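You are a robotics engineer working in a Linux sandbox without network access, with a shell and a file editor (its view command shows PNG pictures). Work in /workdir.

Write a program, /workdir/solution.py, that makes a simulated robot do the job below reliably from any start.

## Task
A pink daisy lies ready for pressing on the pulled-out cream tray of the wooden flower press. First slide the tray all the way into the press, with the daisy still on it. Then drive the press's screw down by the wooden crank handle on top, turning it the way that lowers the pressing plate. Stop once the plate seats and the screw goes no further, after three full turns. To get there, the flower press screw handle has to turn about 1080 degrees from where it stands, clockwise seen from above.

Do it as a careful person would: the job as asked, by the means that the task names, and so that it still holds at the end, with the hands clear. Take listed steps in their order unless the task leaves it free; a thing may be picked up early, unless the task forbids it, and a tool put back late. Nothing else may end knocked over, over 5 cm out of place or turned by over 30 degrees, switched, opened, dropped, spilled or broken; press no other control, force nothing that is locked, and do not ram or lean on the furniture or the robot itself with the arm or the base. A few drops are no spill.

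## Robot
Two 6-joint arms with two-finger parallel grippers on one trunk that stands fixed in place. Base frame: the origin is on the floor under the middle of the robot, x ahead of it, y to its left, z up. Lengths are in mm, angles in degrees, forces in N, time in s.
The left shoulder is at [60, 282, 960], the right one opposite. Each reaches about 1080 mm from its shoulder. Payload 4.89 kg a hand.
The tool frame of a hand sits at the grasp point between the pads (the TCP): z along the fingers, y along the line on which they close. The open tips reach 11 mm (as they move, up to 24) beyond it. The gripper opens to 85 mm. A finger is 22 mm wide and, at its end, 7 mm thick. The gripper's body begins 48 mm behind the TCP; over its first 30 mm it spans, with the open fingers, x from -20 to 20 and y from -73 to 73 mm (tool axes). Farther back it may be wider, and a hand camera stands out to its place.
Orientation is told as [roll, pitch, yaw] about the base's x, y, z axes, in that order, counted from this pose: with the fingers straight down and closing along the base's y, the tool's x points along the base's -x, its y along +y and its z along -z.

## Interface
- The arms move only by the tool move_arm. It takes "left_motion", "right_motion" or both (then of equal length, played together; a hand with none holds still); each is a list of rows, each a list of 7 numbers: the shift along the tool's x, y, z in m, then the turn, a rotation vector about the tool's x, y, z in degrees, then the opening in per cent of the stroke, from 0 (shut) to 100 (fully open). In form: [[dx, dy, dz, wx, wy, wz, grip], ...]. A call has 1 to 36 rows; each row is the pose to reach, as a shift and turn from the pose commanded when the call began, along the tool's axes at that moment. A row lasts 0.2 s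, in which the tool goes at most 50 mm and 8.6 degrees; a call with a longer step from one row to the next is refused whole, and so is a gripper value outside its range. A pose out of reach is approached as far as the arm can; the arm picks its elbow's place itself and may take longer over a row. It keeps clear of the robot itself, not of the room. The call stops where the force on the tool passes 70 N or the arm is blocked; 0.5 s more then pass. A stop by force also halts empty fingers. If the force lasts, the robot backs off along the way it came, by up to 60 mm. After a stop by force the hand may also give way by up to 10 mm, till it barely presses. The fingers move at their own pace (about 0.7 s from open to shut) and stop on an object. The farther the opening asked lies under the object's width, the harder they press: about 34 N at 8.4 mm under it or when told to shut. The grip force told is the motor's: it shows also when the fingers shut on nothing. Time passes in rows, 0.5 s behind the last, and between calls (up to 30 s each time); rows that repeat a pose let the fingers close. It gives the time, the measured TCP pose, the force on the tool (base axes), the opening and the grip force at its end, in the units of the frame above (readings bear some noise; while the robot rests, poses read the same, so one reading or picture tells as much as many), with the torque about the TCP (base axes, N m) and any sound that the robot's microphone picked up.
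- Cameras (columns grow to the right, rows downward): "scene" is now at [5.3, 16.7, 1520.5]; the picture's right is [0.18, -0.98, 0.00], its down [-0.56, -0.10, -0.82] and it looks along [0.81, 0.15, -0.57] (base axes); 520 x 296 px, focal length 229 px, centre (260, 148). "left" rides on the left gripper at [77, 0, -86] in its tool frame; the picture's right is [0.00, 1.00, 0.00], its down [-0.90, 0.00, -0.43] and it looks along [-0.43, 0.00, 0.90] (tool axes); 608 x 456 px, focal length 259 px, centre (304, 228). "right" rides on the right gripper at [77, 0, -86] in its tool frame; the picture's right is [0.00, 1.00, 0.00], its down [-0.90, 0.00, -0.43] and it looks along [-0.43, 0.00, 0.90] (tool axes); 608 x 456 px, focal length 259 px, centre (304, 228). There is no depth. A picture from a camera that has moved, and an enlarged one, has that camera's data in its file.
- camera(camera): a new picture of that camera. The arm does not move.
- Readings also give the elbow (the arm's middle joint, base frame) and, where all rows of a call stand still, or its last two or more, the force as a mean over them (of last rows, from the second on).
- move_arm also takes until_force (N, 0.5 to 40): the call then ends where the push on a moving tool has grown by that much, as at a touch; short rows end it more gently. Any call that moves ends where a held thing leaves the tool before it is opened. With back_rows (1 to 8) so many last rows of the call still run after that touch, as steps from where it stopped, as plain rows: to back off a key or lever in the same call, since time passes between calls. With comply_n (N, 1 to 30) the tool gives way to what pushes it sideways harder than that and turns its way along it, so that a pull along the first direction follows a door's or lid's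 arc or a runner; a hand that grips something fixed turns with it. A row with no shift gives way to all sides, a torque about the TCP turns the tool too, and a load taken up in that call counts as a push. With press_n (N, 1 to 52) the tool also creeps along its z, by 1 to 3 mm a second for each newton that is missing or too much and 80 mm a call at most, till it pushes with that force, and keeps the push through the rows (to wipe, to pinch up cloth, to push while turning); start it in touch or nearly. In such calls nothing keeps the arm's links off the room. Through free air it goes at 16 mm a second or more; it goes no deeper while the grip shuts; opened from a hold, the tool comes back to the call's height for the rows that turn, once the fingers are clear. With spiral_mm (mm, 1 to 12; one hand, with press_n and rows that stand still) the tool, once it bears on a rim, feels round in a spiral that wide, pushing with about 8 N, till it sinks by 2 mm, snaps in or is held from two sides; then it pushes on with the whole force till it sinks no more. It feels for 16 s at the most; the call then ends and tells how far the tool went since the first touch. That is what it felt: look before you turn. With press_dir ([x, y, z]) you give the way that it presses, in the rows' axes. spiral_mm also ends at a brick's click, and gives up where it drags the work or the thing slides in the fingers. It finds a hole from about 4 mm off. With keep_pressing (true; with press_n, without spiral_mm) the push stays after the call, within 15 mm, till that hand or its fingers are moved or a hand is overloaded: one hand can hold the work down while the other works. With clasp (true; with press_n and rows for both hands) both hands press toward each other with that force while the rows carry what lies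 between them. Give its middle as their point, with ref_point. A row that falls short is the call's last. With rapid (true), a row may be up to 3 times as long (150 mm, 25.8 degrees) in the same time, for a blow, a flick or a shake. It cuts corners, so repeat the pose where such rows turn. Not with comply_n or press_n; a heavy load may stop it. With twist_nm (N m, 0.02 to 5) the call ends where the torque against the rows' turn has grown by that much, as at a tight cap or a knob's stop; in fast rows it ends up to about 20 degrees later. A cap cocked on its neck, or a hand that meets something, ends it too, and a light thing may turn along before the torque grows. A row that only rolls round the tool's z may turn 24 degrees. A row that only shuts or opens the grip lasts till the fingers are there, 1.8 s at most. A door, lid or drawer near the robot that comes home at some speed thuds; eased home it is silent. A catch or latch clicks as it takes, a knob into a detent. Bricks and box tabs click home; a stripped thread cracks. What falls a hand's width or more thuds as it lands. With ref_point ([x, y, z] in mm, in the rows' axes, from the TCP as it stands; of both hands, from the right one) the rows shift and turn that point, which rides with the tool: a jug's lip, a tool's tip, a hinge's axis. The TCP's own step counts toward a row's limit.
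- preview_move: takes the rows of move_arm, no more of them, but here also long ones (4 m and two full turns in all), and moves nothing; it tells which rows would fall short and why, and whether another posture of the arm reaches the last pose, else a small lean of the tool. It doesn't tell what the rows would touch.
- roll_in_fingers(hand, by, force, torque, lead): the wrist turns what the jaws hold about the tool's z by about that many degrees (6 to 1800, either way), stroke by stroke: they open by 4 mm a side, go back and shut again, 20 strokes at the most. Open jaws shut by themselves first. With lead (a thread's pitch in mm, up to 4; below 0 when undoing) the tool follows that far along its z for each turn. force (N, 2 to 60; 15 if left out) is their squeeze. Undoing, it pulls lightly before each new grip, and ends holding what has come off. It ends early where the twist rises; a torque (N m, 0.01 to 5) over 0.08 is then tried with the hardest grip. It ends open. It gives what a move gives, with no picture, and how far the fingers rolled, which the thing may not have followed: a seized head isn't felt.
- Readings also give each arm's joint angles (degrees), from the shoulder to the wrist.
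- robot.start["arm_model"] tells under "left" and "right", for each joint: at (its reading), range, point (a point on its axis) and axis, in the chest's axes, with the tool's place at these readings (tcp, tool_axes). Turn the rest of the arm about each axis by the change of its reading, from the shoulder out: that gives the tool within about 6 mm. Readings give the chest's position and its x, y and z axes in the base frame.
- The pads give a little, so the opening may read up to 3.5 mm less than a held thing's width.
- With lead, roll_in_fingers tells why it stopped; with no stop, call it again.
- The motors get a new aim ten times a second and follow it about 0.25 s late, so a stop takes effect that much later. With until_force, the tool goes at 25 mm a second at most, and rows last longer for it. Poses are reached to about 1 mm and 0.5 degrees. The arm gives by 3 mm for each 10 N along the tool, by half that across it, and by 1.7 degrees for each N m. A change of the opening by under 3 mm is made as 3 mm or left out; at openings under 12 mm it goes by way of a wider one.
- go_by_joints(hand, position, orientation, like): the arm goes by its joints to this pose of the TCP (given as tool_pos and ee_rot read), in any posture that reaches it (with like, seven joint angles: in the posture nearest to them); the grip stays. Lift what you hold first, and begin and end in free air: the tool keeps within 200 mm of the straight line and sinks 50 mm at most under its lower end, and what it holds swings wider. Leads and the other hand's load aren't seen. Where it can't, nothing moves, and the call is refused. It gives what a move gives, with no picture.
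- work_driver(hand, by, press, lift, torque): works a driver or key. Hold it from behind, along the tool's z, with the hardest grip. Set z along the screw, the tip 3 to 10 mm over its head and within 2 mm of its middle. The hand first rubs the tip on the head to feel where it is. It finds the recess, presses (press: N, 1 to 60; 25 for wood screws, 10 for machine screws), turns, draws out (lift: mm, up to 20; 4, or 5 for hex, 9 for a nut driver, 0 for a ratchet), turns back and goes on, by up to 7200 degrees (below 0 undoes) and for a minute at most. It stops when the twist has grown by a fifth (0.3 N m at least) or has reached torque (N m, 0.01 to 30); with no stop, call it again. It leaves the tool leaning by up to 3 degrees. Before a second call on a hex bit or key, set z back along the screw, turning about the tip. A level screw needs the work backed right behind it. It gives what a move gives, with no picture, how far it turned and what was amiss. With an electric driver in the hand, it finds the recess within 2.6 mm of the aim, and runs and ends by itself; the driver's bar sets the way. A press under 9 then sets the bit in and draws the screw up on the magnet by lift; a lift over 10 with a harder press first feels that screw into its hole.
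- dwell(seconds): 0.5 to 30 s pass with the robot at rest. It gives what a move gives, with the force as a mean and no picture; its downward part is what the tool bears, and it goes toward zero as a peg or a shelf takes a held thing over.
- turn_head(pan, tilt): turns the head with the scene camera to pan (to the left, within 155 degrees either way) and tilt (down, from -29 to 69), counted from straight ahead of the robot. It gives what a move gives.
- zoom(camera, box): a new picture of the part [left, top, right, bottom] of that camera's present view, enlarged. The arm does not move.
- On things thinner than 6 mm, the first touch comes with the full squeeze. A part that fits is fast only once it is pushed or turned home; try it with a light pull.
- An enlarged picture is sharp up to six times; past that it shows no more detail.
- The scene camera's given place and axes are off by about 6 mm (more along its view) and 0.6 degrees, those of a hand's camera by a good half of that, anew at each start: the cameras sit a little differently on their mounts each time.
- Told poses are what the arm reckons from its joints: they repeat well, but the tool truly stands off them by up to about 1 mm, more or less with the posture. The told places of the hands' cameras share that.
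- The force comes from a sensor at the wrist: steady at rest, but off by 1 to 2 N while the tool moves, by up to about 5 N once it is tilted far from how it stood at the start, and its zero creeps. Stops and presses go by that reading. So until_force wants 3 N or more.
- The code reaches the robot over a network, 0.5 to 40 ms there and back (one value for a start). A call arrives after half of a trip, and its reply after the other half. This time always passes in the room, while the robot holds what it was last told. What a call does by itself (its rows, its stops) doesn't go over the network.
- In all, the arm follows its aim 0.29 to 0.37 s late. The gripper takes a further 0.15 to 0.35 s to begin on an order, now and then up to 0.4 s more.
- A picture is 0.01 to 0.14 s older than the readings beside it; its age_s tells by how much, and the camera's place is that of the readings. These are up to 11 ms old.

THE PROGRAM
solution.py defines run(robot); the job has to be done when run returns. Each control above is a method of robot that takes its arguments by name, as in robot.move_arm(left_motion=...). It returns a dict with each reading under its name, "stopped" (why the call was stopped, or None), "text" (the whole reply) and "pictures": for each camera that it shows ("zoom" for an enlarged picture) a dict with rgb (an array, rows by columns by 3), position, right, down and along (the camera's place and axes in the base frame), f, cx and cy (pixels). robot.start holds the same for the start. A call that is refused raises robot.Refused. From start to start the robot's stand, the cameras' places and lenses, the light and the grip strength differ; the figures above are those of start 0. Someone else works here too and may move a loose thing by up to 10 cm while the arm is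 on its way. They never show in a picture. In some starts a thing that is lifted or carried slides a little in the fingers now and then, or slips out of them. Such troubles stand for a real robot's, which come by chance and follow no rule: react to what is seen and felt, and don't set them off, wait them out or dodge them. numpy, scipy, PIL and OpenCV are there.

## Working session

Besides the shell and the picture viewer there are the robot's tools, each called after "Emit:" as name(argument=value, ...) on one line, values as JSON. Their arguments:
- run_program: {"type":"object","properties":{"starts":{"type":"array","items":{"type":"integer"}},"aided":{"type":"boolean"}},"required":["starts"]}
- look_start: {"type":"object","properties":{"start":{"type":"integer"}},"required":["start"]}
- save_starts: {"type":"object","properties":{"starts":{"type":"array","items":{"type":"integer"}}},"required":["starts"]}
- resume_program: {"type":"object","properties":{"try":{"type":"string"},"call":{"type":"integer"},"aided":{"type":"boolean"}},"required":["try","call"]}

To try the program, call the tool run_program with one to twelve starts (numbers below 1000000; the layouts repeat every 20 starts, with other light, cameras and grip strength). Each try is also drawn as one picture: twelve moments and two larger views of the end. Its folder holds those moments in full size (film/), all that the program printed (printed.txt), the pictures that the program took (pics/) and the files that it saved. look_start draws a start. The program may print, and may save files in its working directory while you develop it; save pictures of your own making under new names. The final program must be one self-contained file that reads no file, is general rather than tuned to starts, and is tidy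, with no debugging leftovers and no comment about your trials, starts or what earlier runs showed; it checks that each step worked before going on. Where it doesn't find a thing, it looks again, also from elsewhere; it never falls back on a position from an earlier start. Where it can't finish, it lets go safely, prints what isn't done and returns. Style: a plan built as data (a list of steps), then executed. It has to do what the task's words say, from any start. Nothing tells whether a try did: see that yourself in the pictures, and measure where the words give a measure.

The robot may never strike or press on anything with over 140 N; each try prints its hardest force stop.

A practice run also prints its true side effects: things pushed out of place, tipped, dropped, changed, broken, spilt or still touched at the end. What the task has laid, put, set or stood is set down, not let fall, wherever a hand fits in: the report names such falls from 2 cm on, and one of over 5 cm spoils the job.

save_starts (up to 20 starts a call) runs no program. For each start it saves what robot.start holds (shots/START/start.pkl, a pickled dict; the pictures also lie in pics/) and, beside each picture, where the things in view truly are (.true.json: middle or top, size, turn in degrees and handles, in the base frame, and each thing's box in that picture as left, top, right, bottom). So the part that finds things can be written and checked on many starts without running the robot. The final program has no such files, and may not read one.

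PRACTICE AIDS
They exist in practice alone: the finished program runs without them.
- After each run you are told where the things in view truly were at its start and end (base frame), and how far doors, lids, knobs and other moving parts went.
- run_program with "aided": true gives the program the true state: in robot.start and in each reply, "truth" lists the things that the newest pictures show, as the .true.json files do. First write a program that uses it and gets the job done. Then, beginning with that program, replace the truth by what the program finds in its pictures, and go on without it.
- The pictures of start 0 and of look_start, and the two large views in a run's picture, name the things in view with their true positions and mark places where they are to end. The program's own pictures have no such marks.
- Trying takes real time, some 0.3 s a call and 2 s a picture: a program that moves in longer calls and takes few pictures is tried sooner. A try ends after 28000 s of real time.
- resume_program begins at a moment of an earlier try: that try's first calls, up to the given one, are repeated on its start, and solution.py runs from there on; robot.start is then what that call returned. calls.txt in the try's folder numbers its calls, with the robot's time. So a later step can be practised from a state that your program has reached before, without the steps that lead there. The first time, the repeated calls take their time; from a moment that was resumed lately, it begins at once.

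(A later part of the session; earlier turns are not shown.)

Emit:
run_program(starts=[5012,5013,5014,5015,5016,5017,5018,5019,73421,190266,548803,917740])

```text
start 5012: the program ran to its end; ended at 154 s after 57 calls; force stops 0; side effects: none; picture: runs/015_start5012/film.png
truly, at the start (base frame, mm): flower press blotter tray middle [544.0, 20.0, 929.0], slid to 130.0 (shut 0.0, open 130.0); flower press screw handle middle [651.0, 20.0, 1102.0], turned to 0.0 degrees (shut 0.0, open 1080.0); dehydrator heat dial middle [581.0, -415.0, 1178.0], turned to 0.0 degrees (shut 0.0, open 120.0); orange slice middle [529.0, -185.0, 907.0], turned -180.0 degrees; pink daisy middle [564.0, 20.0, 934.0], turned -180.0 degrees; white daisy middle [529.0, -275.0, 906.0], turned -164.0 degrees; orange slice middle [592.0, -185.0, 907.0], turned -180.0 degrees
truly, at the end (base frame, mm): flower press blotter tray middle [674.0, 20.0, 929.0], slid to -0.0 (shut 0.0, open 130.0); flower press screw handle middle [651.0, 19.0, 1102.0], turned to 1078.8 degrees (shut 0.0, open 1080.0); dehydrator heat dial middle [581.0, -415.0, 1178.0], turned to 0.0 degrees (shut 0.0, open 120.0); dehydrator power switch middle [583.0, -625.0, 1176.0], turned to -22.0 degrees (shut -22.0, open 22.0); wax melter lever middle [640.0, 548.0, 1105.0], turned to -0.0 degrees (shut 0.0, open 35.0); dehydrator door middle [584.0, -522.0, 1024.0], turned to 0.0 degrees (shut 0.0, open 105.0)
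truly, parts that move: flower press blotter tray slides from 0 (shut) to 130 (open) mm: 130 at the start, -0 to 130 on the way, -0 at the end; flower press screw handle turns from 0 (shut) to 1080 (open) degrees: 0 at the start, 0 to 1078.8 on the way, 1078.8 at the end; dehydrator heat dial turns from 0 (shut) to 120 (open) degrees: 0 at the start, 0 to 0 on the way, 0 at the end; wax melter lever turns from 0 (shut) to 35 (open) degrees: -0 at the start, -0 to -0 on the way, -0 at the end; dehydrator power switch turns from -22 (shut) to 22 (open) degrees: -22 at the start, -22 to -22 on the way, -22 at the end; dehydrator door turns from 0 (shut) to 105 (open) degrees: 0 at the start, 0 to 0 on the way, 0 at the end; flower press platen slides from 0 (shut) to 24 (open) mm: 0 at the start, 0 to 23.5 on the way, 23.5 at the end; glue gun power switch turns from -22 (shut) to 22 (open) degrees: -22 at the start, -22 to -22 on the way, -22 at the end
The tray is in and the plate is seated; the crank turned 1079 degrees.

start 5013: the program ran to its end; ended at 154 s after 57 calls; force stops 0; side effects: none; picture: runs/015_start5013/film.png
truly, at the start (base frame, mm): flower press blotter tray middle [594.0, 70.0, 929.0], slid to 130.0 (shut 0.0, open 130.0); flower press screw handle middle [701.0, 70.0, 1102.0], turned to 0.0 degrees (shut 0.0, open 1080.0); dehydrator heat dial middle [631.0, -365.0, 1178.0], turned to 0.0 degrees (shut 0.0, open 120.0); orange slice middle [579.0, -135.0, 907.0], turned 180.0 degrees; white daisy middle [579.0, -225.0, 906.0], turned -164.0 degrees; orange slice middle [642.0, -135.0, 907.0], turned 180.0 degrees; pink daisy middle [614.0, 70.0, 934.0], turned 180.0 degrees; white dish middle [674.0, -180.0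, 906.0], turned -90.0 degrees; orange slice middle [705.0, -135.0, 907.0], turned 180.0 degrees; white daisy middle [705.0, -225.0, 906.0], turned 98.0 degrees; glue gun trigger middle [614.0, 351.0, 919.0], slid to -0.0 (shut 0.0, open 12.0); flower press platen middle [744.0, 70.0, 967.0], slid to 0.0 (shut 0.0, open 24.0); glue gun power switch middle [654.0, 380.0, 946.0], turned to -22.0 degrees (shut -22.0, open 22.0); dehydrator door middle [634.0, -473.0, 1024.0], turned to 0.0 degrees (shut 0.0, open 105.0); glue gun middle [603.0, 361.0, 919.0], turned -90.0 degrees; orange slice middle [768.0, -135.0, 907.0], turned 180.0 degrees
truly, at the end (base frame, mm): flower press blotter tray middle [724.0, 70.0, 929.0], slid to -0.0 (shut 0.0, open 130.0); flower press screw handle middle [701.0, 69.0, 1102.0], turned to 1078.8 degrees (shut 0.0, open 1080.0); dehydrator heat dial middle [631.0, -365.0, 1178.0], turned to 0.0 degrees (shut 0.0, open 120.0); dehydrator power switch middle [633.0, -575.0, 1176.0], turned to -22.0 degrees (shut -22.0, open 22.0); dehydrator door middle [634.0, -473.0, 1024.0], turned to 0.0 degrees (shut 0.0, open 105.0)
truly, parts that move: flower press blotter tray slides from 0 (shut) to 130 (open) mm: 130 at the start, -0 to 130 on the way, -0 at the end; flower press screw handle turns from 0 (shut) to 1080 (open) degrees: 0 at the start, 0 to 1078.9 on the way, 1078.8 at the end; dehydrator heat dial turns from 0 (shut) to 120 (open) degrees: 0 at the start, 0 to 0 on the way, 0 at the end; glue gun trigger slides from 0 (shut) to 12 (open) mm: -0 at the start, -0 to -0 on the way, -0 at the end; flower press platen slides from 0 (shut) to 24 (open) mm: 0 at the start, 0 to 23.5 on the way, 23.5 at the end; glue gun power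 switch turns from -22 (shut) to 22 (open) degrees: -22 at the start, -22 to -22 on the way, -22 at the end; dehydrator door turns from 0 (shut) to 105 (open) degrees: 0 at the start, 0 to 0 on the way, 0 at the end; dehydrator power switch turns from -22 (shut) to 22 (open) degrees: -22 at the start, -22 to -22 on the way, -22 at the end
The tray is in and the plate is seated; the crank turned 1079 degrees.

start 5014: the program ran to its end; ended at 155 s after 57 calls; force stops 0; side effects: none; picture: runs/015_start5014/film.png
truly, at the start (base frame, mm): flower press blotter tray middle [644.0, 20.0, 929.0], slid to 130.0 (shut 0.0, open 130.0); flower press screw handle middle [751.0, 20.0, 1102.0], turned to 0.0 degrees (shut 0.0, open 1080.0); glue gun trigger middle [664.0, 301.0, 919.0], slid to -0.0 (shut 0.0, open 12.0); glue gun power switch middle [704.0, 330.0, 946.0], turned to -22.0 degrees (shut -22.0, open 22.0); glue gun middle [653.0, 311.0, 919.0], turned -90.0 degrees; silicone mat middle [684.0, 300.0, 901.0], turned -90.0 degrees; pink daisy middle [664.0, 20.0, 934.0], turned -180.0 degrees; wax melter lever middle [740.0, 548.0, 1105.0], turned to -0.0 degrees (shut 0.0, open 35.0); flower press platen middle [794.0, 20.0, 967.0], slid to 0.0 (shut 0.0, open 24.0)
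truly, at the end (base frame, mm): flower press blotter tray middle [774.0, 20.0, 929.0], slid to -0.0 (shut 0.0, open 130.0); flower press screw handle middle [751.0, 19.0, 1102.0], turned to 1078.8 degrees (shut 0.0, open 1080.0); dehydrator heat dial middle [681.0, -415.0, 1178.0], turned to 0.0 degrees (shut 0.0, open 120.0)
truly, parts that move: flower press blotter tray slides from 0 (shut) to 130 (open) mm: 130 at the start, -0 to 130 on the way, -0 at the end; flower press screw handle turns from 0 (shut) to 1080 (open) degrees: 0 at the start, 0 to 1078.8 on the way, 1078.8 at the end; glue gun trigger slides from 0 (shut) to 12 (open) mm: -0 at the start, -0 to -0 on the way, -0 at the end; glue gun power switch turns from -22 (shut) to 22 (open) degrees: -22 at the start, -22 to -22 on the way, -22 at the end; wax melter lever turns from 0 (shut) to 35 (open) degrees: -0 at the start, -0 to -0 on the way, -0 at the end; flower press platen slides from 0 (shut) to 24 (open) mm: 0 at the start, 0 to 23.5 on the way, 23.5 at the end; dehydrator heat dial turns from 0 (shut) to 120 (open) degrees: 0 at the start, 0 to 0 on the way, 0 at the end; findings chest wood tags drawer slides from 0 (shut) to 90 (open) mm: 0 at the start, 0 to 0 on the way, 0 at the end
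The tray is in and the plate is seated; the crank turned 1079 degrees.

start 5015: the program ran to its end; ended at 153 s after 57 calls; force stops 0; side effects: none; picture: runs/015_start5015/film.png
truly, at the start (base frame, mm): flower press blotter tray middle [594.0, 20.0, 929.0], slid to 130.0 (shut 0.0, open 130.0); flower press screw handle middle [701.0, 20.0, 1102.0], turned to 0.0 degrees (shut 0.0, open 1080.0); dehydrator heat dial middle [631.0, -415.0, 1178.0], turned to 0.0 degrees (shut 0.0, open 120.0); orange slice middle [579.0, -185.0, 907.0], turned 180.0 degrees; pink daisy middle [614.0, 20.0, 934.0], turned 180.0 degrees; orange slice middle [642.0, -185.0, 907.0], turned 180.0 degrees; white daisy middle [579.0, -275.0, 906.0], turned -164.0 degrees; white dish middle [674.0, -230.0, 906.0], turned -90.0 degrees; orange slice middle [705.0, -185.0, 907.0], turned 180.0 degrees; flower press platen middle [744.0, 20.0, 967.0], slid to 0.0 (shut 0.0, open 24.0); flower press middle [744.0, 20.0, 977.0], turned -90.0 degrees; white daisy middle [705.0, -275.0, 906.0], turned 98.0 degrees; orange slice middle [768.0, -185.0, 907.0], turned 180.0 degrees
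truly, at the end (base frame, mm): flower press blotter tray middle [724.0, 20.0, 929.0], slid to -0.0 (shut 0.0, open 130.0); flower press screw handle middle [701.0, 19.0, 1102.0], turned to 1078.4 degrees (shut 0.0, open 1080.0); dehydrator heat dial middle [631.0, -415.0, 1178.0], turned to 0.0 degrees (shut 0.0, open 120.0); dehydrator power switch middle [633.0, -625.0, 1176.0], turned to -22.0 degrees (shut -22.0, open 22.0)
truly, parts that move: flower press blotter tray slides from 0 (shut) to 130 (open) mm: 130 at the start, -0 to 130 on the way, -0 at the end; flower press screw handle turns from 0 (shut) to 1080 (open) degrees: 0 at the start, 0 to 1078.4 on the way, 1078.4 at the end; dehydrator heat dial turns from 0 (shut) to 120 (open) degrees: 0 at the start, 0 to 0 on the way, 0 at the end; flower press platen slides from 0 (shut) to 24 (open) mm: 0 at the start, 0 to 23.5 on the way, 23.5 at the end; glue gun power switch turns from -22 (shut) to 22 (open) degrees: -22 at the start, -22 to -22 on the way, -22 at the end; glue gun trigger slides from 0 (shut) to 12 (open) mm: -0 at the start, -0 to -0 on the way, -0 at the end; findings chest wood tags drawer slides from 0 (shut) to 90 (open) mm: 0 at the start, 0 to 0 on the way, 0 at the end; findings chest glass drops drawer slides from 0 (shut) to 90 (open) mm: 0 at the start, 0 to 0 on the way, 0 at the end
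The tray is in and the plate is seated; the crank turned 1079 degrees.

start 5016: the program ran to its end; ended at 157 s after 57 calls; force stops 0; side effects: none; picture: runs/015_start5016/film.png
truly, at the start (base frame, mm): flower press blotter tray middle [644.0, 20.0, 929.0], slid to 130.0 (shut 0.0, open 130.0); flower press screw handle middle [751.0, 20.0, 1102.0], turned to 0.0 degrees (shut 0.0, open 1080.0); dehydrator heat dial middle [681.0, -415.0, 1178.0], turned to 0.0 degrees (shut 0.0, open 120.0); white daisy middle [629.0, -275.0, 906.0], turned -164.0 degrees; orange slice middle [629.0, -185.0, 907.0], turned 180.0 degrees; orange slice middle [692.0, -185.0, 907.0], turned 180.0 degrees; white dish middle [724.0, -230.0, 906.0], turned -90.0 degrees; dehydrator door middle [684.0, -523.0, 1024.0], turned to 0.0 degrees (shut 0.0, open 105.0); white daisy middle [755.0, -275.0, 906.0], turned 98.0 degrees; orange slice middle [755.0, -185.0, 907.0], turned 180.0 degrees; pink daisy middle [664.0, 20.0, 934.0], turned 180.0 degrees; dehydrator top tray middle [828.0, -510.0, 1083.0], slid to 0.0 (shut 0.0, open 170.0); pink daisy middle [818.0, -275.0, 906.0], turned 82.0 degrees; orange slice middle [818.0, -185.0, 907.0], turned 180.0 degrees
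truly, at the end (base frame, mm): flower press blotter tray middle [774.0, 20.0, 929.0], slid to -0.0 (shut 0.0, open 130.0); flower press screw handle middle [751.0, 19.0, 1102.0], turned to 1079.0 degrees (shut 0.0, open 1080.0); dehydrator heat dial middle [681.0, -415.0, 1178.0], turned to 0.0 degrees (shut 0.0, open 120.0)
truly, parts that move: flower press blotter tray slides from 0 (shut) to 130 (open) mm: 130 at the start, -0 to 130 on the way, -0 at the end; flower press screw handle turns from 0 (shut) to 1080 (open) degrees: 0 at the start, 0 to 1079 on the way, 1079 at the end; dehydrator heat dial turns from 0 (shut) to 120 (open) degrees: 0 at the start, 0 to 0 on the way, 0 at the end; dehydrator door turns from 0 (shut) to 105 (open) degrees: 0 at the start, 0 to 0 on the way, 0 at the end; dehydrator top tray slides from 0 (shut) to 170 (open) mm: 0 at the start, 0 to 0 on the way, 0 at the end; flower press platen slides from 0 (shut) to 24 (open) mm: 0 at the start, 0 to 23.5 on the way, 23.5 at the end; glue gun power switch turns from -22 (shut) to 22 (open) degrees: -22 at the start, -22 to -22 on the way, -22 at the end; glue gun trigger slides from 0 (shut) to 12 (open) mm: -0 at the start, -0 to -0 on the way, -0 at the end
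The tray is in and the plate is seated; the crank turned 1079 degrees.

start 5017: the program ran to its end; ended at 153 s after 57 calls; force stops 0; side effects: none; picture: runs/015_start5017/film.png
truly, at the start (base frame, mm): flower press blotter tray middle [594.0, 20.0, 929.0], slid to 130.0 (shut 0.0, open 130.0); flower press screw handle middle [701.0, 20.0, 1102.0], turned to 0.0 degrees (shut 0.0, open 1080.0); glue gun trigger middle [614.0, 301.0, 919.0], slid to -0.0 (shut 0.0, open 12.0); glue gun power switch middle [654.0, 330.0, 946.0], turned to -22.0 degrees (shut -22.0, open 22.0); glue gun middle [603.0, 311.0, 919.0], turned -90.0 degrees; pink daisy middle [614.0, 20.0, 934.0], turned 180.0 degrees; dehydrator heat dial middle [631.0, -415.0, 1178.0], turned to 0.0 degrees (shut 0.0, open 120.0); silicone mat middle [634.0, 300.0, 901.0], turned -90.0 degrees
truly, at the end (base frame, mm): flower press blotter tray middle [724.0, 20.0, 929.0], slid to -0.0 (shut 0.0, open 130.0); flower press screw handle middle [701.0, 18.0, 1102.0], turned to 1078.3 degrees (shut 0.0, open 1080.0); dehydrator heat dial middle [631.0, -415.0, 1178.0], turned to 0.0 degrees (shut 0.0, open 120.0); dehydrator power switch middle [633.0, -625.0, 1176.0], turned to -22.0 degrees (shut -22.0, open 22.0)
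truly, parts that move: flower press blotter tray slides from 0 (shut) to 130 (open) mm: 130 at the start, -0 to 130 on the way, -0 at the end; flower press screw handle turns from 0 (shut) to 1080 (open) degrees: 0 at the start, 0 to 1078.3 on the way, 1078.3 at the end; glue gun trigger slides from 0 (shut) to 12 (open) mm: -0 at the start, -0 to -0 on the way, -0 at the end; glue gun power switch turns from -22 (shut) to 22 (open) degrees: -22 at the start, -22 to -22 on the way, -22 at the end; dehydrator heat dial turns from 0 (shut) to 120 (open) degrees: 0 at the start, 0 to 0 on the way, 0 at the end; dehydrator power switch turns from -22 (shut) to 22 (open) degrees: -22 at the start, -22 to -22 on the way, -22 at the end; flower press platen slides from 0 (shut) to 24 (open) mm: 0 at the start, 0 to 23.5 on the way, 23.5 at the end; findings chest wood tags drawer slides from 0 (shut) to 90 (open) mm: 0 at the start, 0 to 0 on the way, 0 at the end
The tray is in and the plate is seated; the crank turned 1079 degrees.

start 5018: the program ran to its end; ended at 155 s after 57 calls; force stops 0; side effects: none; picture: runs/015_start5018/film.png
truly, at the start (base frame, mm): flower press blotter tray middle [594.0, 20.0, 929.0], slid to 130.0 (shut 0.0, open 130.0); flower press screw handle middle [701.0, 20.0, 1102.0], turned to 0.0 degrees (shut 0.0, open 1080.0); dehydrator heat dial middle [631.0, -415.0, 1178.0], turned to 0.0 degrees (shut 0.0, open 120.0); orange slice middle [579.0, -185.0, 907.0], turned 180.0 degrees; pink daisy middle [614.0, 20.0, 934.0], turned 180.0 degrees; white daisy middle [579.0, -275.0, 906.0], turned -164.0 degrees; orange slice middle [642.0, -185.0, 907.0], turned 180.0 degrees; glue gun trigger middle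 [614.0, 301.0, 919.0], slid to -0.0 (shut 0.0, open 12.0); glue gun power switch middle [654.0, 330.0, 946.0], turned to -22.0 degrees (shut -22.0, open 22.0); glue gun middle [603.0, 311.0, 919.0], turned -90.0 degrees; silicone mat middle [634.0, 300.0, 901.0], turned -90.0 degrees; white dish middle [674.0, -230.0, 906.0], turned -90.0 degrees; orange slice middle [705.0, -185.0, 907.0], turned 180.0 degrees; flower press platen middle [744.0, 20.0, 967.0], slid to 0.0 (shut 0.0, open 24.0); white daisy middle [705.0, -275.0, 906.0], turned 98.0 degrees; flower press middle [744.0, 20.0, 977.0], turned -90.0 degrees
truly, at the end (base frame, mm): flower press blotter tray middle [724.0, 20.0, 929.0], slid to -0.0 (shut 0.0, open 130.0); flower press screw handle middle [701.0, 19.0, 1102.0], turned to 1079.1 degrees (shut 0.0, open 1080.0); dehydrator heat dial middle [631.0, -415.0, 1178.0], turned to 0.0 degrees (shut 0.0, open 120.0)
truly, parts that move: flower press blotter tray slides from 0 (shut) to 130 (open) mm: 130 at the start, -0 to 130 on the way, -0 at the end; flower press screw handle turns from 0 (shut) to 1080 (open) degrees: 0 at the start, 0 to 1079.1 on the way, 1079.1 at the end; dehydrator heat dial turns from 0 (shut) to 120 (open) degrees: 0 at the start, 0 to 0 on the way, 0 at the end; glue gun trigger slides from 0 (shut) to 12 (open) mm: -0 at the start, -0 to -0 on the way, -0 at the end; glue gun power switch turns from -22 (shut) to 22 (open) degrees: -22 at the start, -22 to -22 on the way, -22 at the end; flower press platen slides from 0 (shut) to 24 (open) mm: 0 at the start, 0 to 23.5 on the way, 23.5 at the end; findings chest wood tags drawer slides from 0 (shut) to 90 (open) mm: 0 at the start, 0 to 0 on the way, 0 at the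 end; findings chest glass drops drawer slides from 0 (shut) to 90 (open) mm: 0 at the start, 0 to 0 on the way, 0 at the end
The tray is in and the plate is seated; the crank turned 1079 degrees.

start 5019: the program ran to its end; ended at 154 s after 57 calls; force stops 0; side effects: none; picture: runs/015_start5019/film.png
truly, at the start (base frame, mm): flower press blotter tray middle [594.0, 20.0, 929.0], slid to 130.0 (shut 0.0, open 130.0); flower press screw handle middle [701.0, 20.0, 1102.0], turned to 0.0 degrees (shut 0.0, open 1080.0); dehydrator heat dial middle [631.0, -415.0, 1178.0], turned to 0.0 degrees (shut 0.0, open 120.0); orange slice middle [579.0, -185.0, 907.0], turned -180.0 degrees
truly, at the end (base frame, mm): flower press blotter tray middle [724.0, 20.0, 929.0], slid to -0.0 (shut 0.0, open 130.0); flower press screw handle middle [701.0, 19.0, 1102.0], turned to 1079.2 degrees (shut 0.0, open 1080.0); dehydrator heat dial middle [631.0, -415.0, 1178.0], turned to 0.0 degrees (shut 0.0, open 120.0); dehydrator power switch middle [633.0, -625.0, 1176.0], turned to -22.0 degrees (shut -22.0, open 22.0)
truly, parts that move: flower press blotter tray slides from 0 (shut) to 130 (open) mm: 130 at the start, -0 to 130 on the way, -0 at the end; flower press screw handle turns from 0 (shut) to 1080 (open) degrees: 0 at the start, 0 to 1079.2 on the way, 1079.2 at the end; dehydrator heat dial turns from 0 (shut) to 120 (open) degrees: 0 at the start, 0 to 0 on the way, 0 at the end; flower press platen slides from 0 (shut) to 24 (open) mm: 0 at the start, 0 to 23.5 on the way, 23.5 at the end; glue gun power switch turns from -22 (shut) to 22 (open) degrees: -22 at the start, -22 to -22 on the way, -22 at the end; glue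 gun trigger slides from 0 (shut) to 12 (open) mm: -0 at the start, -0 to -0 on the way, -0 at the end; findings chest wood tags drawer slides from 0 (shut) to 90 (open) mm: 0 at the start, 0 to 0 on the way, 0 at the end; findings chest glass drops drawer slides from 0 (shut) to 90 (open) mm: 0 at the start, 0 to 0 on the way, 0 at the end
The tray is in and the plate is seated; the crank turned 1079 degrees.

start 73421: the program ran to its end; ended at 153 s after 57 calls; force stops 0; side effects: none; picture: runs/015_start73421/film.png
truly, at the start (base frame, mm): flower press blotter tray middle [594.0, 70.0, 929.0], slid to 130.0 (shut 0.0, open 130.0); flower press screw handle middle [701.0, 70.0, 1102.0], turned to 0.0 degrees (shut 0.0, open 1080.0); dehydrator heat dial middle [631.0, -365.0, 1178.0], turned to 0.0 degrees (shut 0.0, open 120.0); orange slice middle [579.0, -135.0, 907.0], turned 180.0 degrees; white daisy middle [579.0, -225.0, 906.0], turned -164.0 degrees; orange slice middle [642.0, -135.0, 907.0], turned 180.0 degrees; glue gun power switch middle [654.0, 380.0, 946.0], turned to -22.0 degrees (shut -22.0, open 22.0); pink daisy middle [614.0, 70.0, 934.0], turned 180.0 degrees; glue gun trigger middle [614.0, 351.0, 919.0], slid to -0.0 (shut 0.0, open 12.0); glue gun middle [603.0, 361.0, 919.0], turned -90.0 degrees; white dish middle [674.0, -180.0, 906.0], turned -90.0 degrees; wax melter lever middle [690.0, 598.0, 1105.0], turned to -0.0 degrees (shut 0.0, open 35.0); orange slice middle [705.0, -135.0, 907.0], turned 180.0 degrees; silicone mat middle [634.0, 350.0, 901.0], turned -90.0 degrees; white daisy middle [705.0, -225.0, 906.0], turned 98.0 degrees; flower press platen middle [744.0, 70.0, 967.0], slid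 to 0.0 (shut 0.0, open 24.0)
truly, at the end (base frame, mm): flower press blotter tray middle [724.0, 70.0, 929.0], slid to -0.0 (shut 0.0, open 130.0); flower press screw handle middle [701.0, 69.0, 1102.0], turned to 1079.2 degrees (shut 0.0, open 1080.0); dehydrator heat dial middle [631.0, -365.0, 1178.0], turned to 0.0 degrees (shut 0.0, open 120.0); dehydrator power switch middle [633.0, -575.0, 1176.0], turned to -22.0 degrees (shut -22.0, open 22.0); dehydrator door middle [634.0, -473.0, 1024.0], turned to 0.0 degrees (shut 0.0, open 105.0)
truly, parts that move: flower press blotter tray slides from 0 (shut) to 130 (open) mm: 130 at the start, -0 to 130 on the way, -0 at the end; flower press screw handle turns from 0 (shut) to 1080 (open) degrees: 0 at the start, 0 to 1079.2 on the way, 1079.2 at the end; dehydrator heat dial turns from 0 (shut) to 120 (open) degrees: 0 at the start, 0 to 0 on the way, 0 at the end; glue gun power switch turns from -22 (shut) to 22 (open) degrees: -22 at the start, -22 to -22 on the way, -22 at the end; glue gun trigger slides from 0 (shut) to 12 (open) mm: -0 at the start, -0 to -0 on the way, -0 at the end; wax melter lever turns from 0 (shut) to 35 (open) degrees: -0 at the start, -0 to -0 on the way, -0 at the end; flower press platen slides from 0 (shut) to 24 (open) mm: 0 at the start, 0 to 23.5 on the way, 23.5 at the end; dehydrator door turns from 0 (shut) to 105 (open) degrees: 0 at the start, 0 to 0 on the way, 0 at the end
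The tray is in and the plate is seated; the crank turned 1079 degrees.

start 190266: the program ran to its end; ended at 155 s after 57 calls; force stops 0; side effects: none; picture: runs/015_start190266/film.png
truly, at the start (base frame, mm): flower press blotter tray middle [644.0, 20.0, 929.0], slid to 130.0 (shut 0.0, open 130.0); flower press screw handle middle [751.0, 20.0, 1102.0], turned to 0.0 degrees (shut 0.0, open 1080.0); dehydrator heat dial middle [681.0, -415.0, 1178.0], turned to 0.0 degrees (shut 0.0, open 120.0)
truly, at the end (base frame, mm): flower press blotter tray middle [774.0, 20.0, 929.0], slid to -0.0 (shut 0.0, open 130.0); flower press screw handle middle [751.0, 19.0, 1102.0], turned to 1078.8 degrees (shut 0.0, open 1080.0); dehydrator heat dial middle [681.0, -415.0, 1178.0], turned to 0.0 degrees (shut 0.0, open 120.0)
truly, parts that move: flower press blotter tray slides from 0 (shut) to 130 (open) mm: 130 at the start, -0 to 130 on the way, -0 at the end; flower press screw handle turns from 0 (shut) to 1080 (open) degrees: 0 at the start, 0 to 1078.8 on the way, 1078.8 at the end; dehydrator heat dial turns from 0 (shut) to 120 (open) degrees: 0 at the start, 0 to 0 on the way, 0 at the end; flower press platen slides from 0 (shut) to 24 (open) mm: 0 at the start, 0 to 23.5 on the way, 23.5 at the end; glue gun power switch turns from -22 (shut) to 22 (open) degrees: -22 at the start, -22 to -22 on the way, -22 at the end; glue gun trigger slides from 0 (shut) to 12 (open) mm: -0 at the start, -0 to -0 on the way, -0 at the end; findings chest wood tags drawer slides from 0 (shut) to 90 (open) mm: 0 at the start, 0 to 0 on the way, 0 at the end; findings chest glass drops drawer slides from 0 (shut) to 90 (open) mm: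 0 at the start, 0 to 0 on the way, 0 at the end
The tray is in and the plate is seated; the crank turned 1079 degrees.

start 548803: the program ran to its end; ended at 153 s after 57 calls; force stops 0; side effects: none; picture: runs/015_start548803/film.png
truly, at the start (base frame, mm): flower press blotter tray middle [594.0, 20.0, 929.0], slid to 130.0 (shut 0.0, open 130.0); flower press screw handle middle [701.0, 20.0, 1102.0], turned to 0.0 degrees (shut 0.0, open 1080.0); dehydrator heat dial middle [631.0, -415.0, 1178.0], turned to 0.0 degrees (shut 0.0, open 120.0); orange slice middle [579.0, -185.0, 907.0], turned -180.0 degrees
truly, at the end (base frame, mm): flower press blotter tray middle [724.0, 20.0, 929.0], slid to -0.0 (shut 0.0, open 130.0); flower press screw handle middle [701.0, 19.0, 1102.0], turned to 1078.5 degrees (shut 0.0, open 1080.0); dehydrator heat dial middle [631.0, -415.0, 1178.0], turned to 0.0 degrees (shut 0.0, open 120.0); dehydrator power switch middle [633.0, -625.0, 1176.0], turned to -22.0 degrees (shut -22.0, open 22.0)
truly, parts that move: flower press blotter tray slides from 0 (shut) to 130 (open) mm: 130 at the start, -0 to 130 on the way, -0 at the end; flower press screw handle turns from 0 (shut) to 1080 (open) degrees: 0 at the start, 0 to 1078.5 on the way, 1078.5 at the end; dehydrator heat dial turns from 0 (shut) to 120 (open) degrees: 0 at the start, 0 to 0 on the way, 0 at the end; dehydrator power switch turns from -22 (shut) to 22 (open) degrees: -22 at the start, -22 to -22 on the way, -22 at the end; flower press platen slides from 0 (shut) to 24 (open) mm: 0 at the start, 0 to 23.5 on the way, 23.5 at the end; glue gun power switch turns from -22 (shut) to 22 (open) degrees: -22 at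 the start, -22 to -22 on the way, -22 at the end; glue gun trigger slides from 0 (shut) to 12 (open) mm: -0 at the start, -0 to -0 on the way, -0 at the end; findings chest wood tags drawer slides from 0 (shut) to 90 (open) mm: 0 at the start, 0 to 0 on the way, 0 at the end
The tray is in and the plate is seated; the crank turned 1078 degrees.

start 917740: the program ran to its end; ended at 152 s after 57 calls; force stops 0; side effects: none; picture: runs/015_start917740/film.png
truly, at the start (base frame, mm): flower press blotter tray middle [544.0, 20.0, 929.0], slid to 130.0 (shut 0.0, open 130.0); flower press screw handle middle [651.0, 20.0, 1102.0], turned to 0.0 degrees (shut 0.0, open 1080.0); dehydrator heat dial middle [581.0, -415.0, 1178.0], turned to 0.0 degrees (shut 0.0, open 120.0); orange slice middle [529.0, -185.0, 907.0], turned 180.0 degrees; pink daisy middle [564.0, 20.0, 934.0], turned 180.0 degrees; orange slice middle [592.0, -185.0, 907.0], turned 180.0 degrees; white daisy middle [529.0, -275.0, 906.0], turned -164.0 degrees; white dish middle [624.0, -230.0, 906.0], turned -90.0 degrees; orange slice middle [655.0, -185.0, 907.0], turned 180.0 degrees; flower press platen middle [694.0, 20.0, 967.0], slid to 0.0 (shut 0.0, open 24.0); flower press middle [694.0, 20.0, 977.0], turned -90.0 degrees; white daisy middle [655.0, -275.0, 906.0], turned 98.0 degrees; orange slice middle [718.0, -185.0, 907.0], turned 180.0 degrees; pink daisy middle [718.0, -275.0, 906.0], turned 82.0 degrees
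truly, at the end (base frame, mm): flower press blotter tray middle [674.0, 20.0, 929.0], slid to -0.0 (shut 0.0, open 130.0); flower press screw handle middle [651.0, 19.0, 1102.0], turned to 1079.2 degrees (shut 0.0, open 1080.0); dehydrator heat dial middle [581.0, -415.0, 1178.0], turned to 0.0 degrees (shut 0.0, open 120.0); dehydrator power switch middle [583.0, -625.0, 1176.0], turned to -22.0 degrees (shut -22.0, open 22.0); wax melter lever middle [640.0, 548.0, 1105.0], turned to -0.0 degrees (shut 0.0, open 35.0); dehydrator door middle [584.0, -523.0, 1024.0], turned to 0.0 degrees (shut 0.0, open 105.0)
truly, parts that move: flower press blotter tray slides from 0 (shut) to 130 (open) mm: 130 at the start, -0 to 130 on the way, -0 at the end; flower press screw handle turns from 0 (shut) to 1080 (open) degrees: 0 at the start, 0 to 1079.2 on the way, 1079.2 at the end; dehydrator heat dial turns from 0 (shut) to 120 (open) degrees: 0 at the start, 0 to 0 on the way, 0 at the end; flower press platen slides from 0 (shut) to 24 (open) mm: 0 at the start, 0 to 23.5 on the way, 23.5 at the end; wax melter lever turns from 0 (shut) to 35 (open) degrees: -0 at the start, -0 to -0 on the way, -0 at the end; dehydrator power switch turns from -22 (shut) to 22 (open) degrees: -22 at the start, -22 to -22 on the way, -22 at the end; dehydrator door turns from 0 (shut) to 105 (open) degrees: 0 at the start, 0 to 0 on the way, 0 at the end; glue gun power switch turns from -22 (shut) to 22 (open) degrees: -22 at the start, -22 to -22 on the way, -22 at the end
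The tray is in and the plate is seated; the crank turned 1079 degrees.
```

```bash
cd /workdir/work && python3 t14.py '../runs/015_*' && cp m.png m015.png; cd .. && md5sum solution.py && cat runs/014_*/printed.txt runs/015_*/printed.txt | grep -c "could not"
```

```text
rt190266 head 0.96 off [ -9.   5. -13.] cal 0.95 under 0.94 pink 1490 end 0.97 crank 0.96 drop 0.95 vs 0.79
tart5012 head 0.97 off [ 7. -5. -5.] cal 0.93 under 0.93 pink 1408 end 0.95 crank 0.87 drop 0.92 vs 0.78
tart5013 head 0.96 off [-13.   2.   9.] cal 0.94 under 0.91 pink 1448 end 0.97 crank 0.96 drop 0.96 vs 0.81
tart5014 head 0.97 off [-3.  1.  1.] cal 0.95 under 0.94 pink 1236 end 0.96 crank 0.85 drop 0.93 vs 0.82
tart5015 head 0.98 off [6. 6. 7.] cal 0.96 under 0.96 pink 1583 end 0.98 crank 0.86 drop 0.98 vs 0.81
tart5016 head 0.97 off [-3. -0. -4.] cal 0.95 under 0.94 pink 1267 end 0.97 crank 0.83 drop 0.94 vs 0.81
tart5017 head 0.97 off [ 1. -4. 10.] cal 0.92 under 0.91 pink 1389 end 0.96 crank 0.83 drop 0.94 vs 0.85
tart5018 head 0.97 off [-13.  -2.  -5.] cal 0.95 under 0.96 pink 1458 end 0.95 crank 0.95 drop 0.92 vs 0.75
tart5019 head 0.98 off [-1.  2.  1.] cal 0.95 under 0.94 pink 1654 end 0.98 crank 0.90 drop 0.97 vs 0.80
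rt548803 head 0.97 off [16.  6.  5.] cal 0.95 under 0.93 pink 1424 end 0.98 crank 0.96 drop 0.97 vs 0.85
art73421 head 0.97 off [ 8.  5. -4.] cal 0.96 under 0.94 pink 1695 end 0.97 crank 0.98 drop 0.96 vs 0.80
rt917740 head 0.98 off [ -6. -10. -11.] cal 0.95 under 0.92 pink 1452 end 0.97 crank 0.87 drop 0.95 vs 0.85
2b31a02de27ae6a8b41c110667ef09cf  solution.py
0
```

View /workdir/work/m015.png

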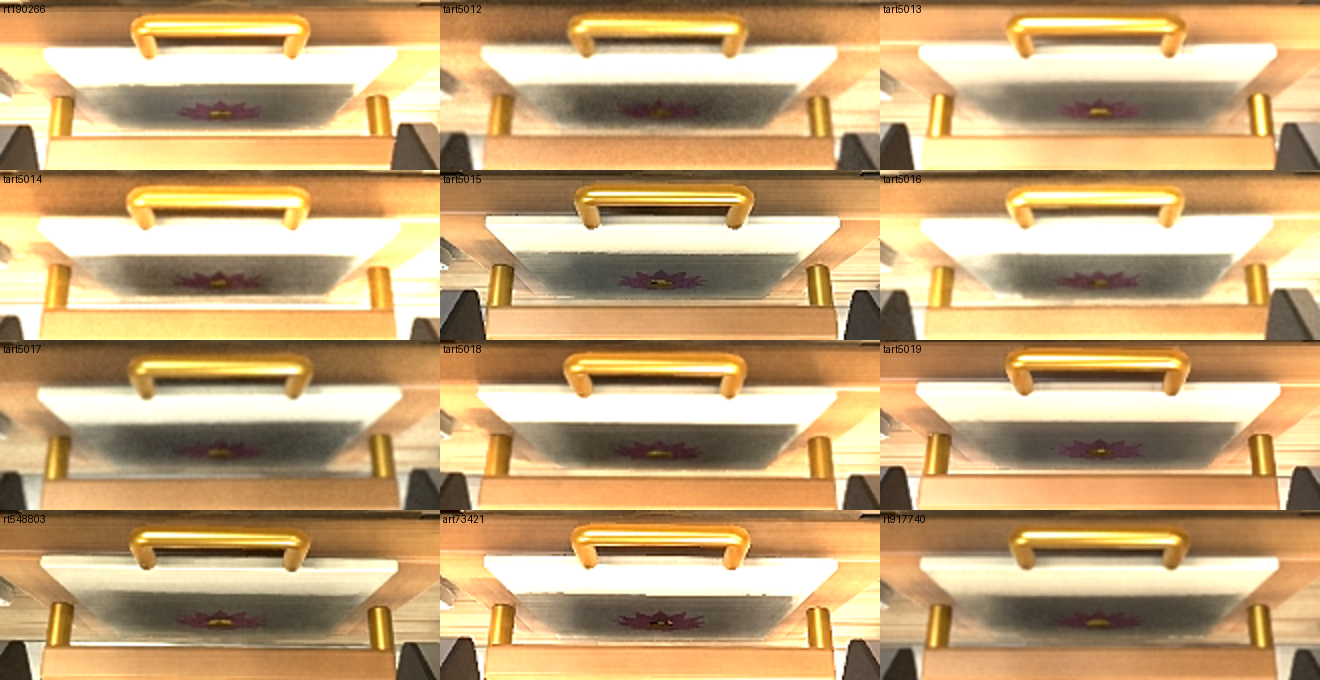

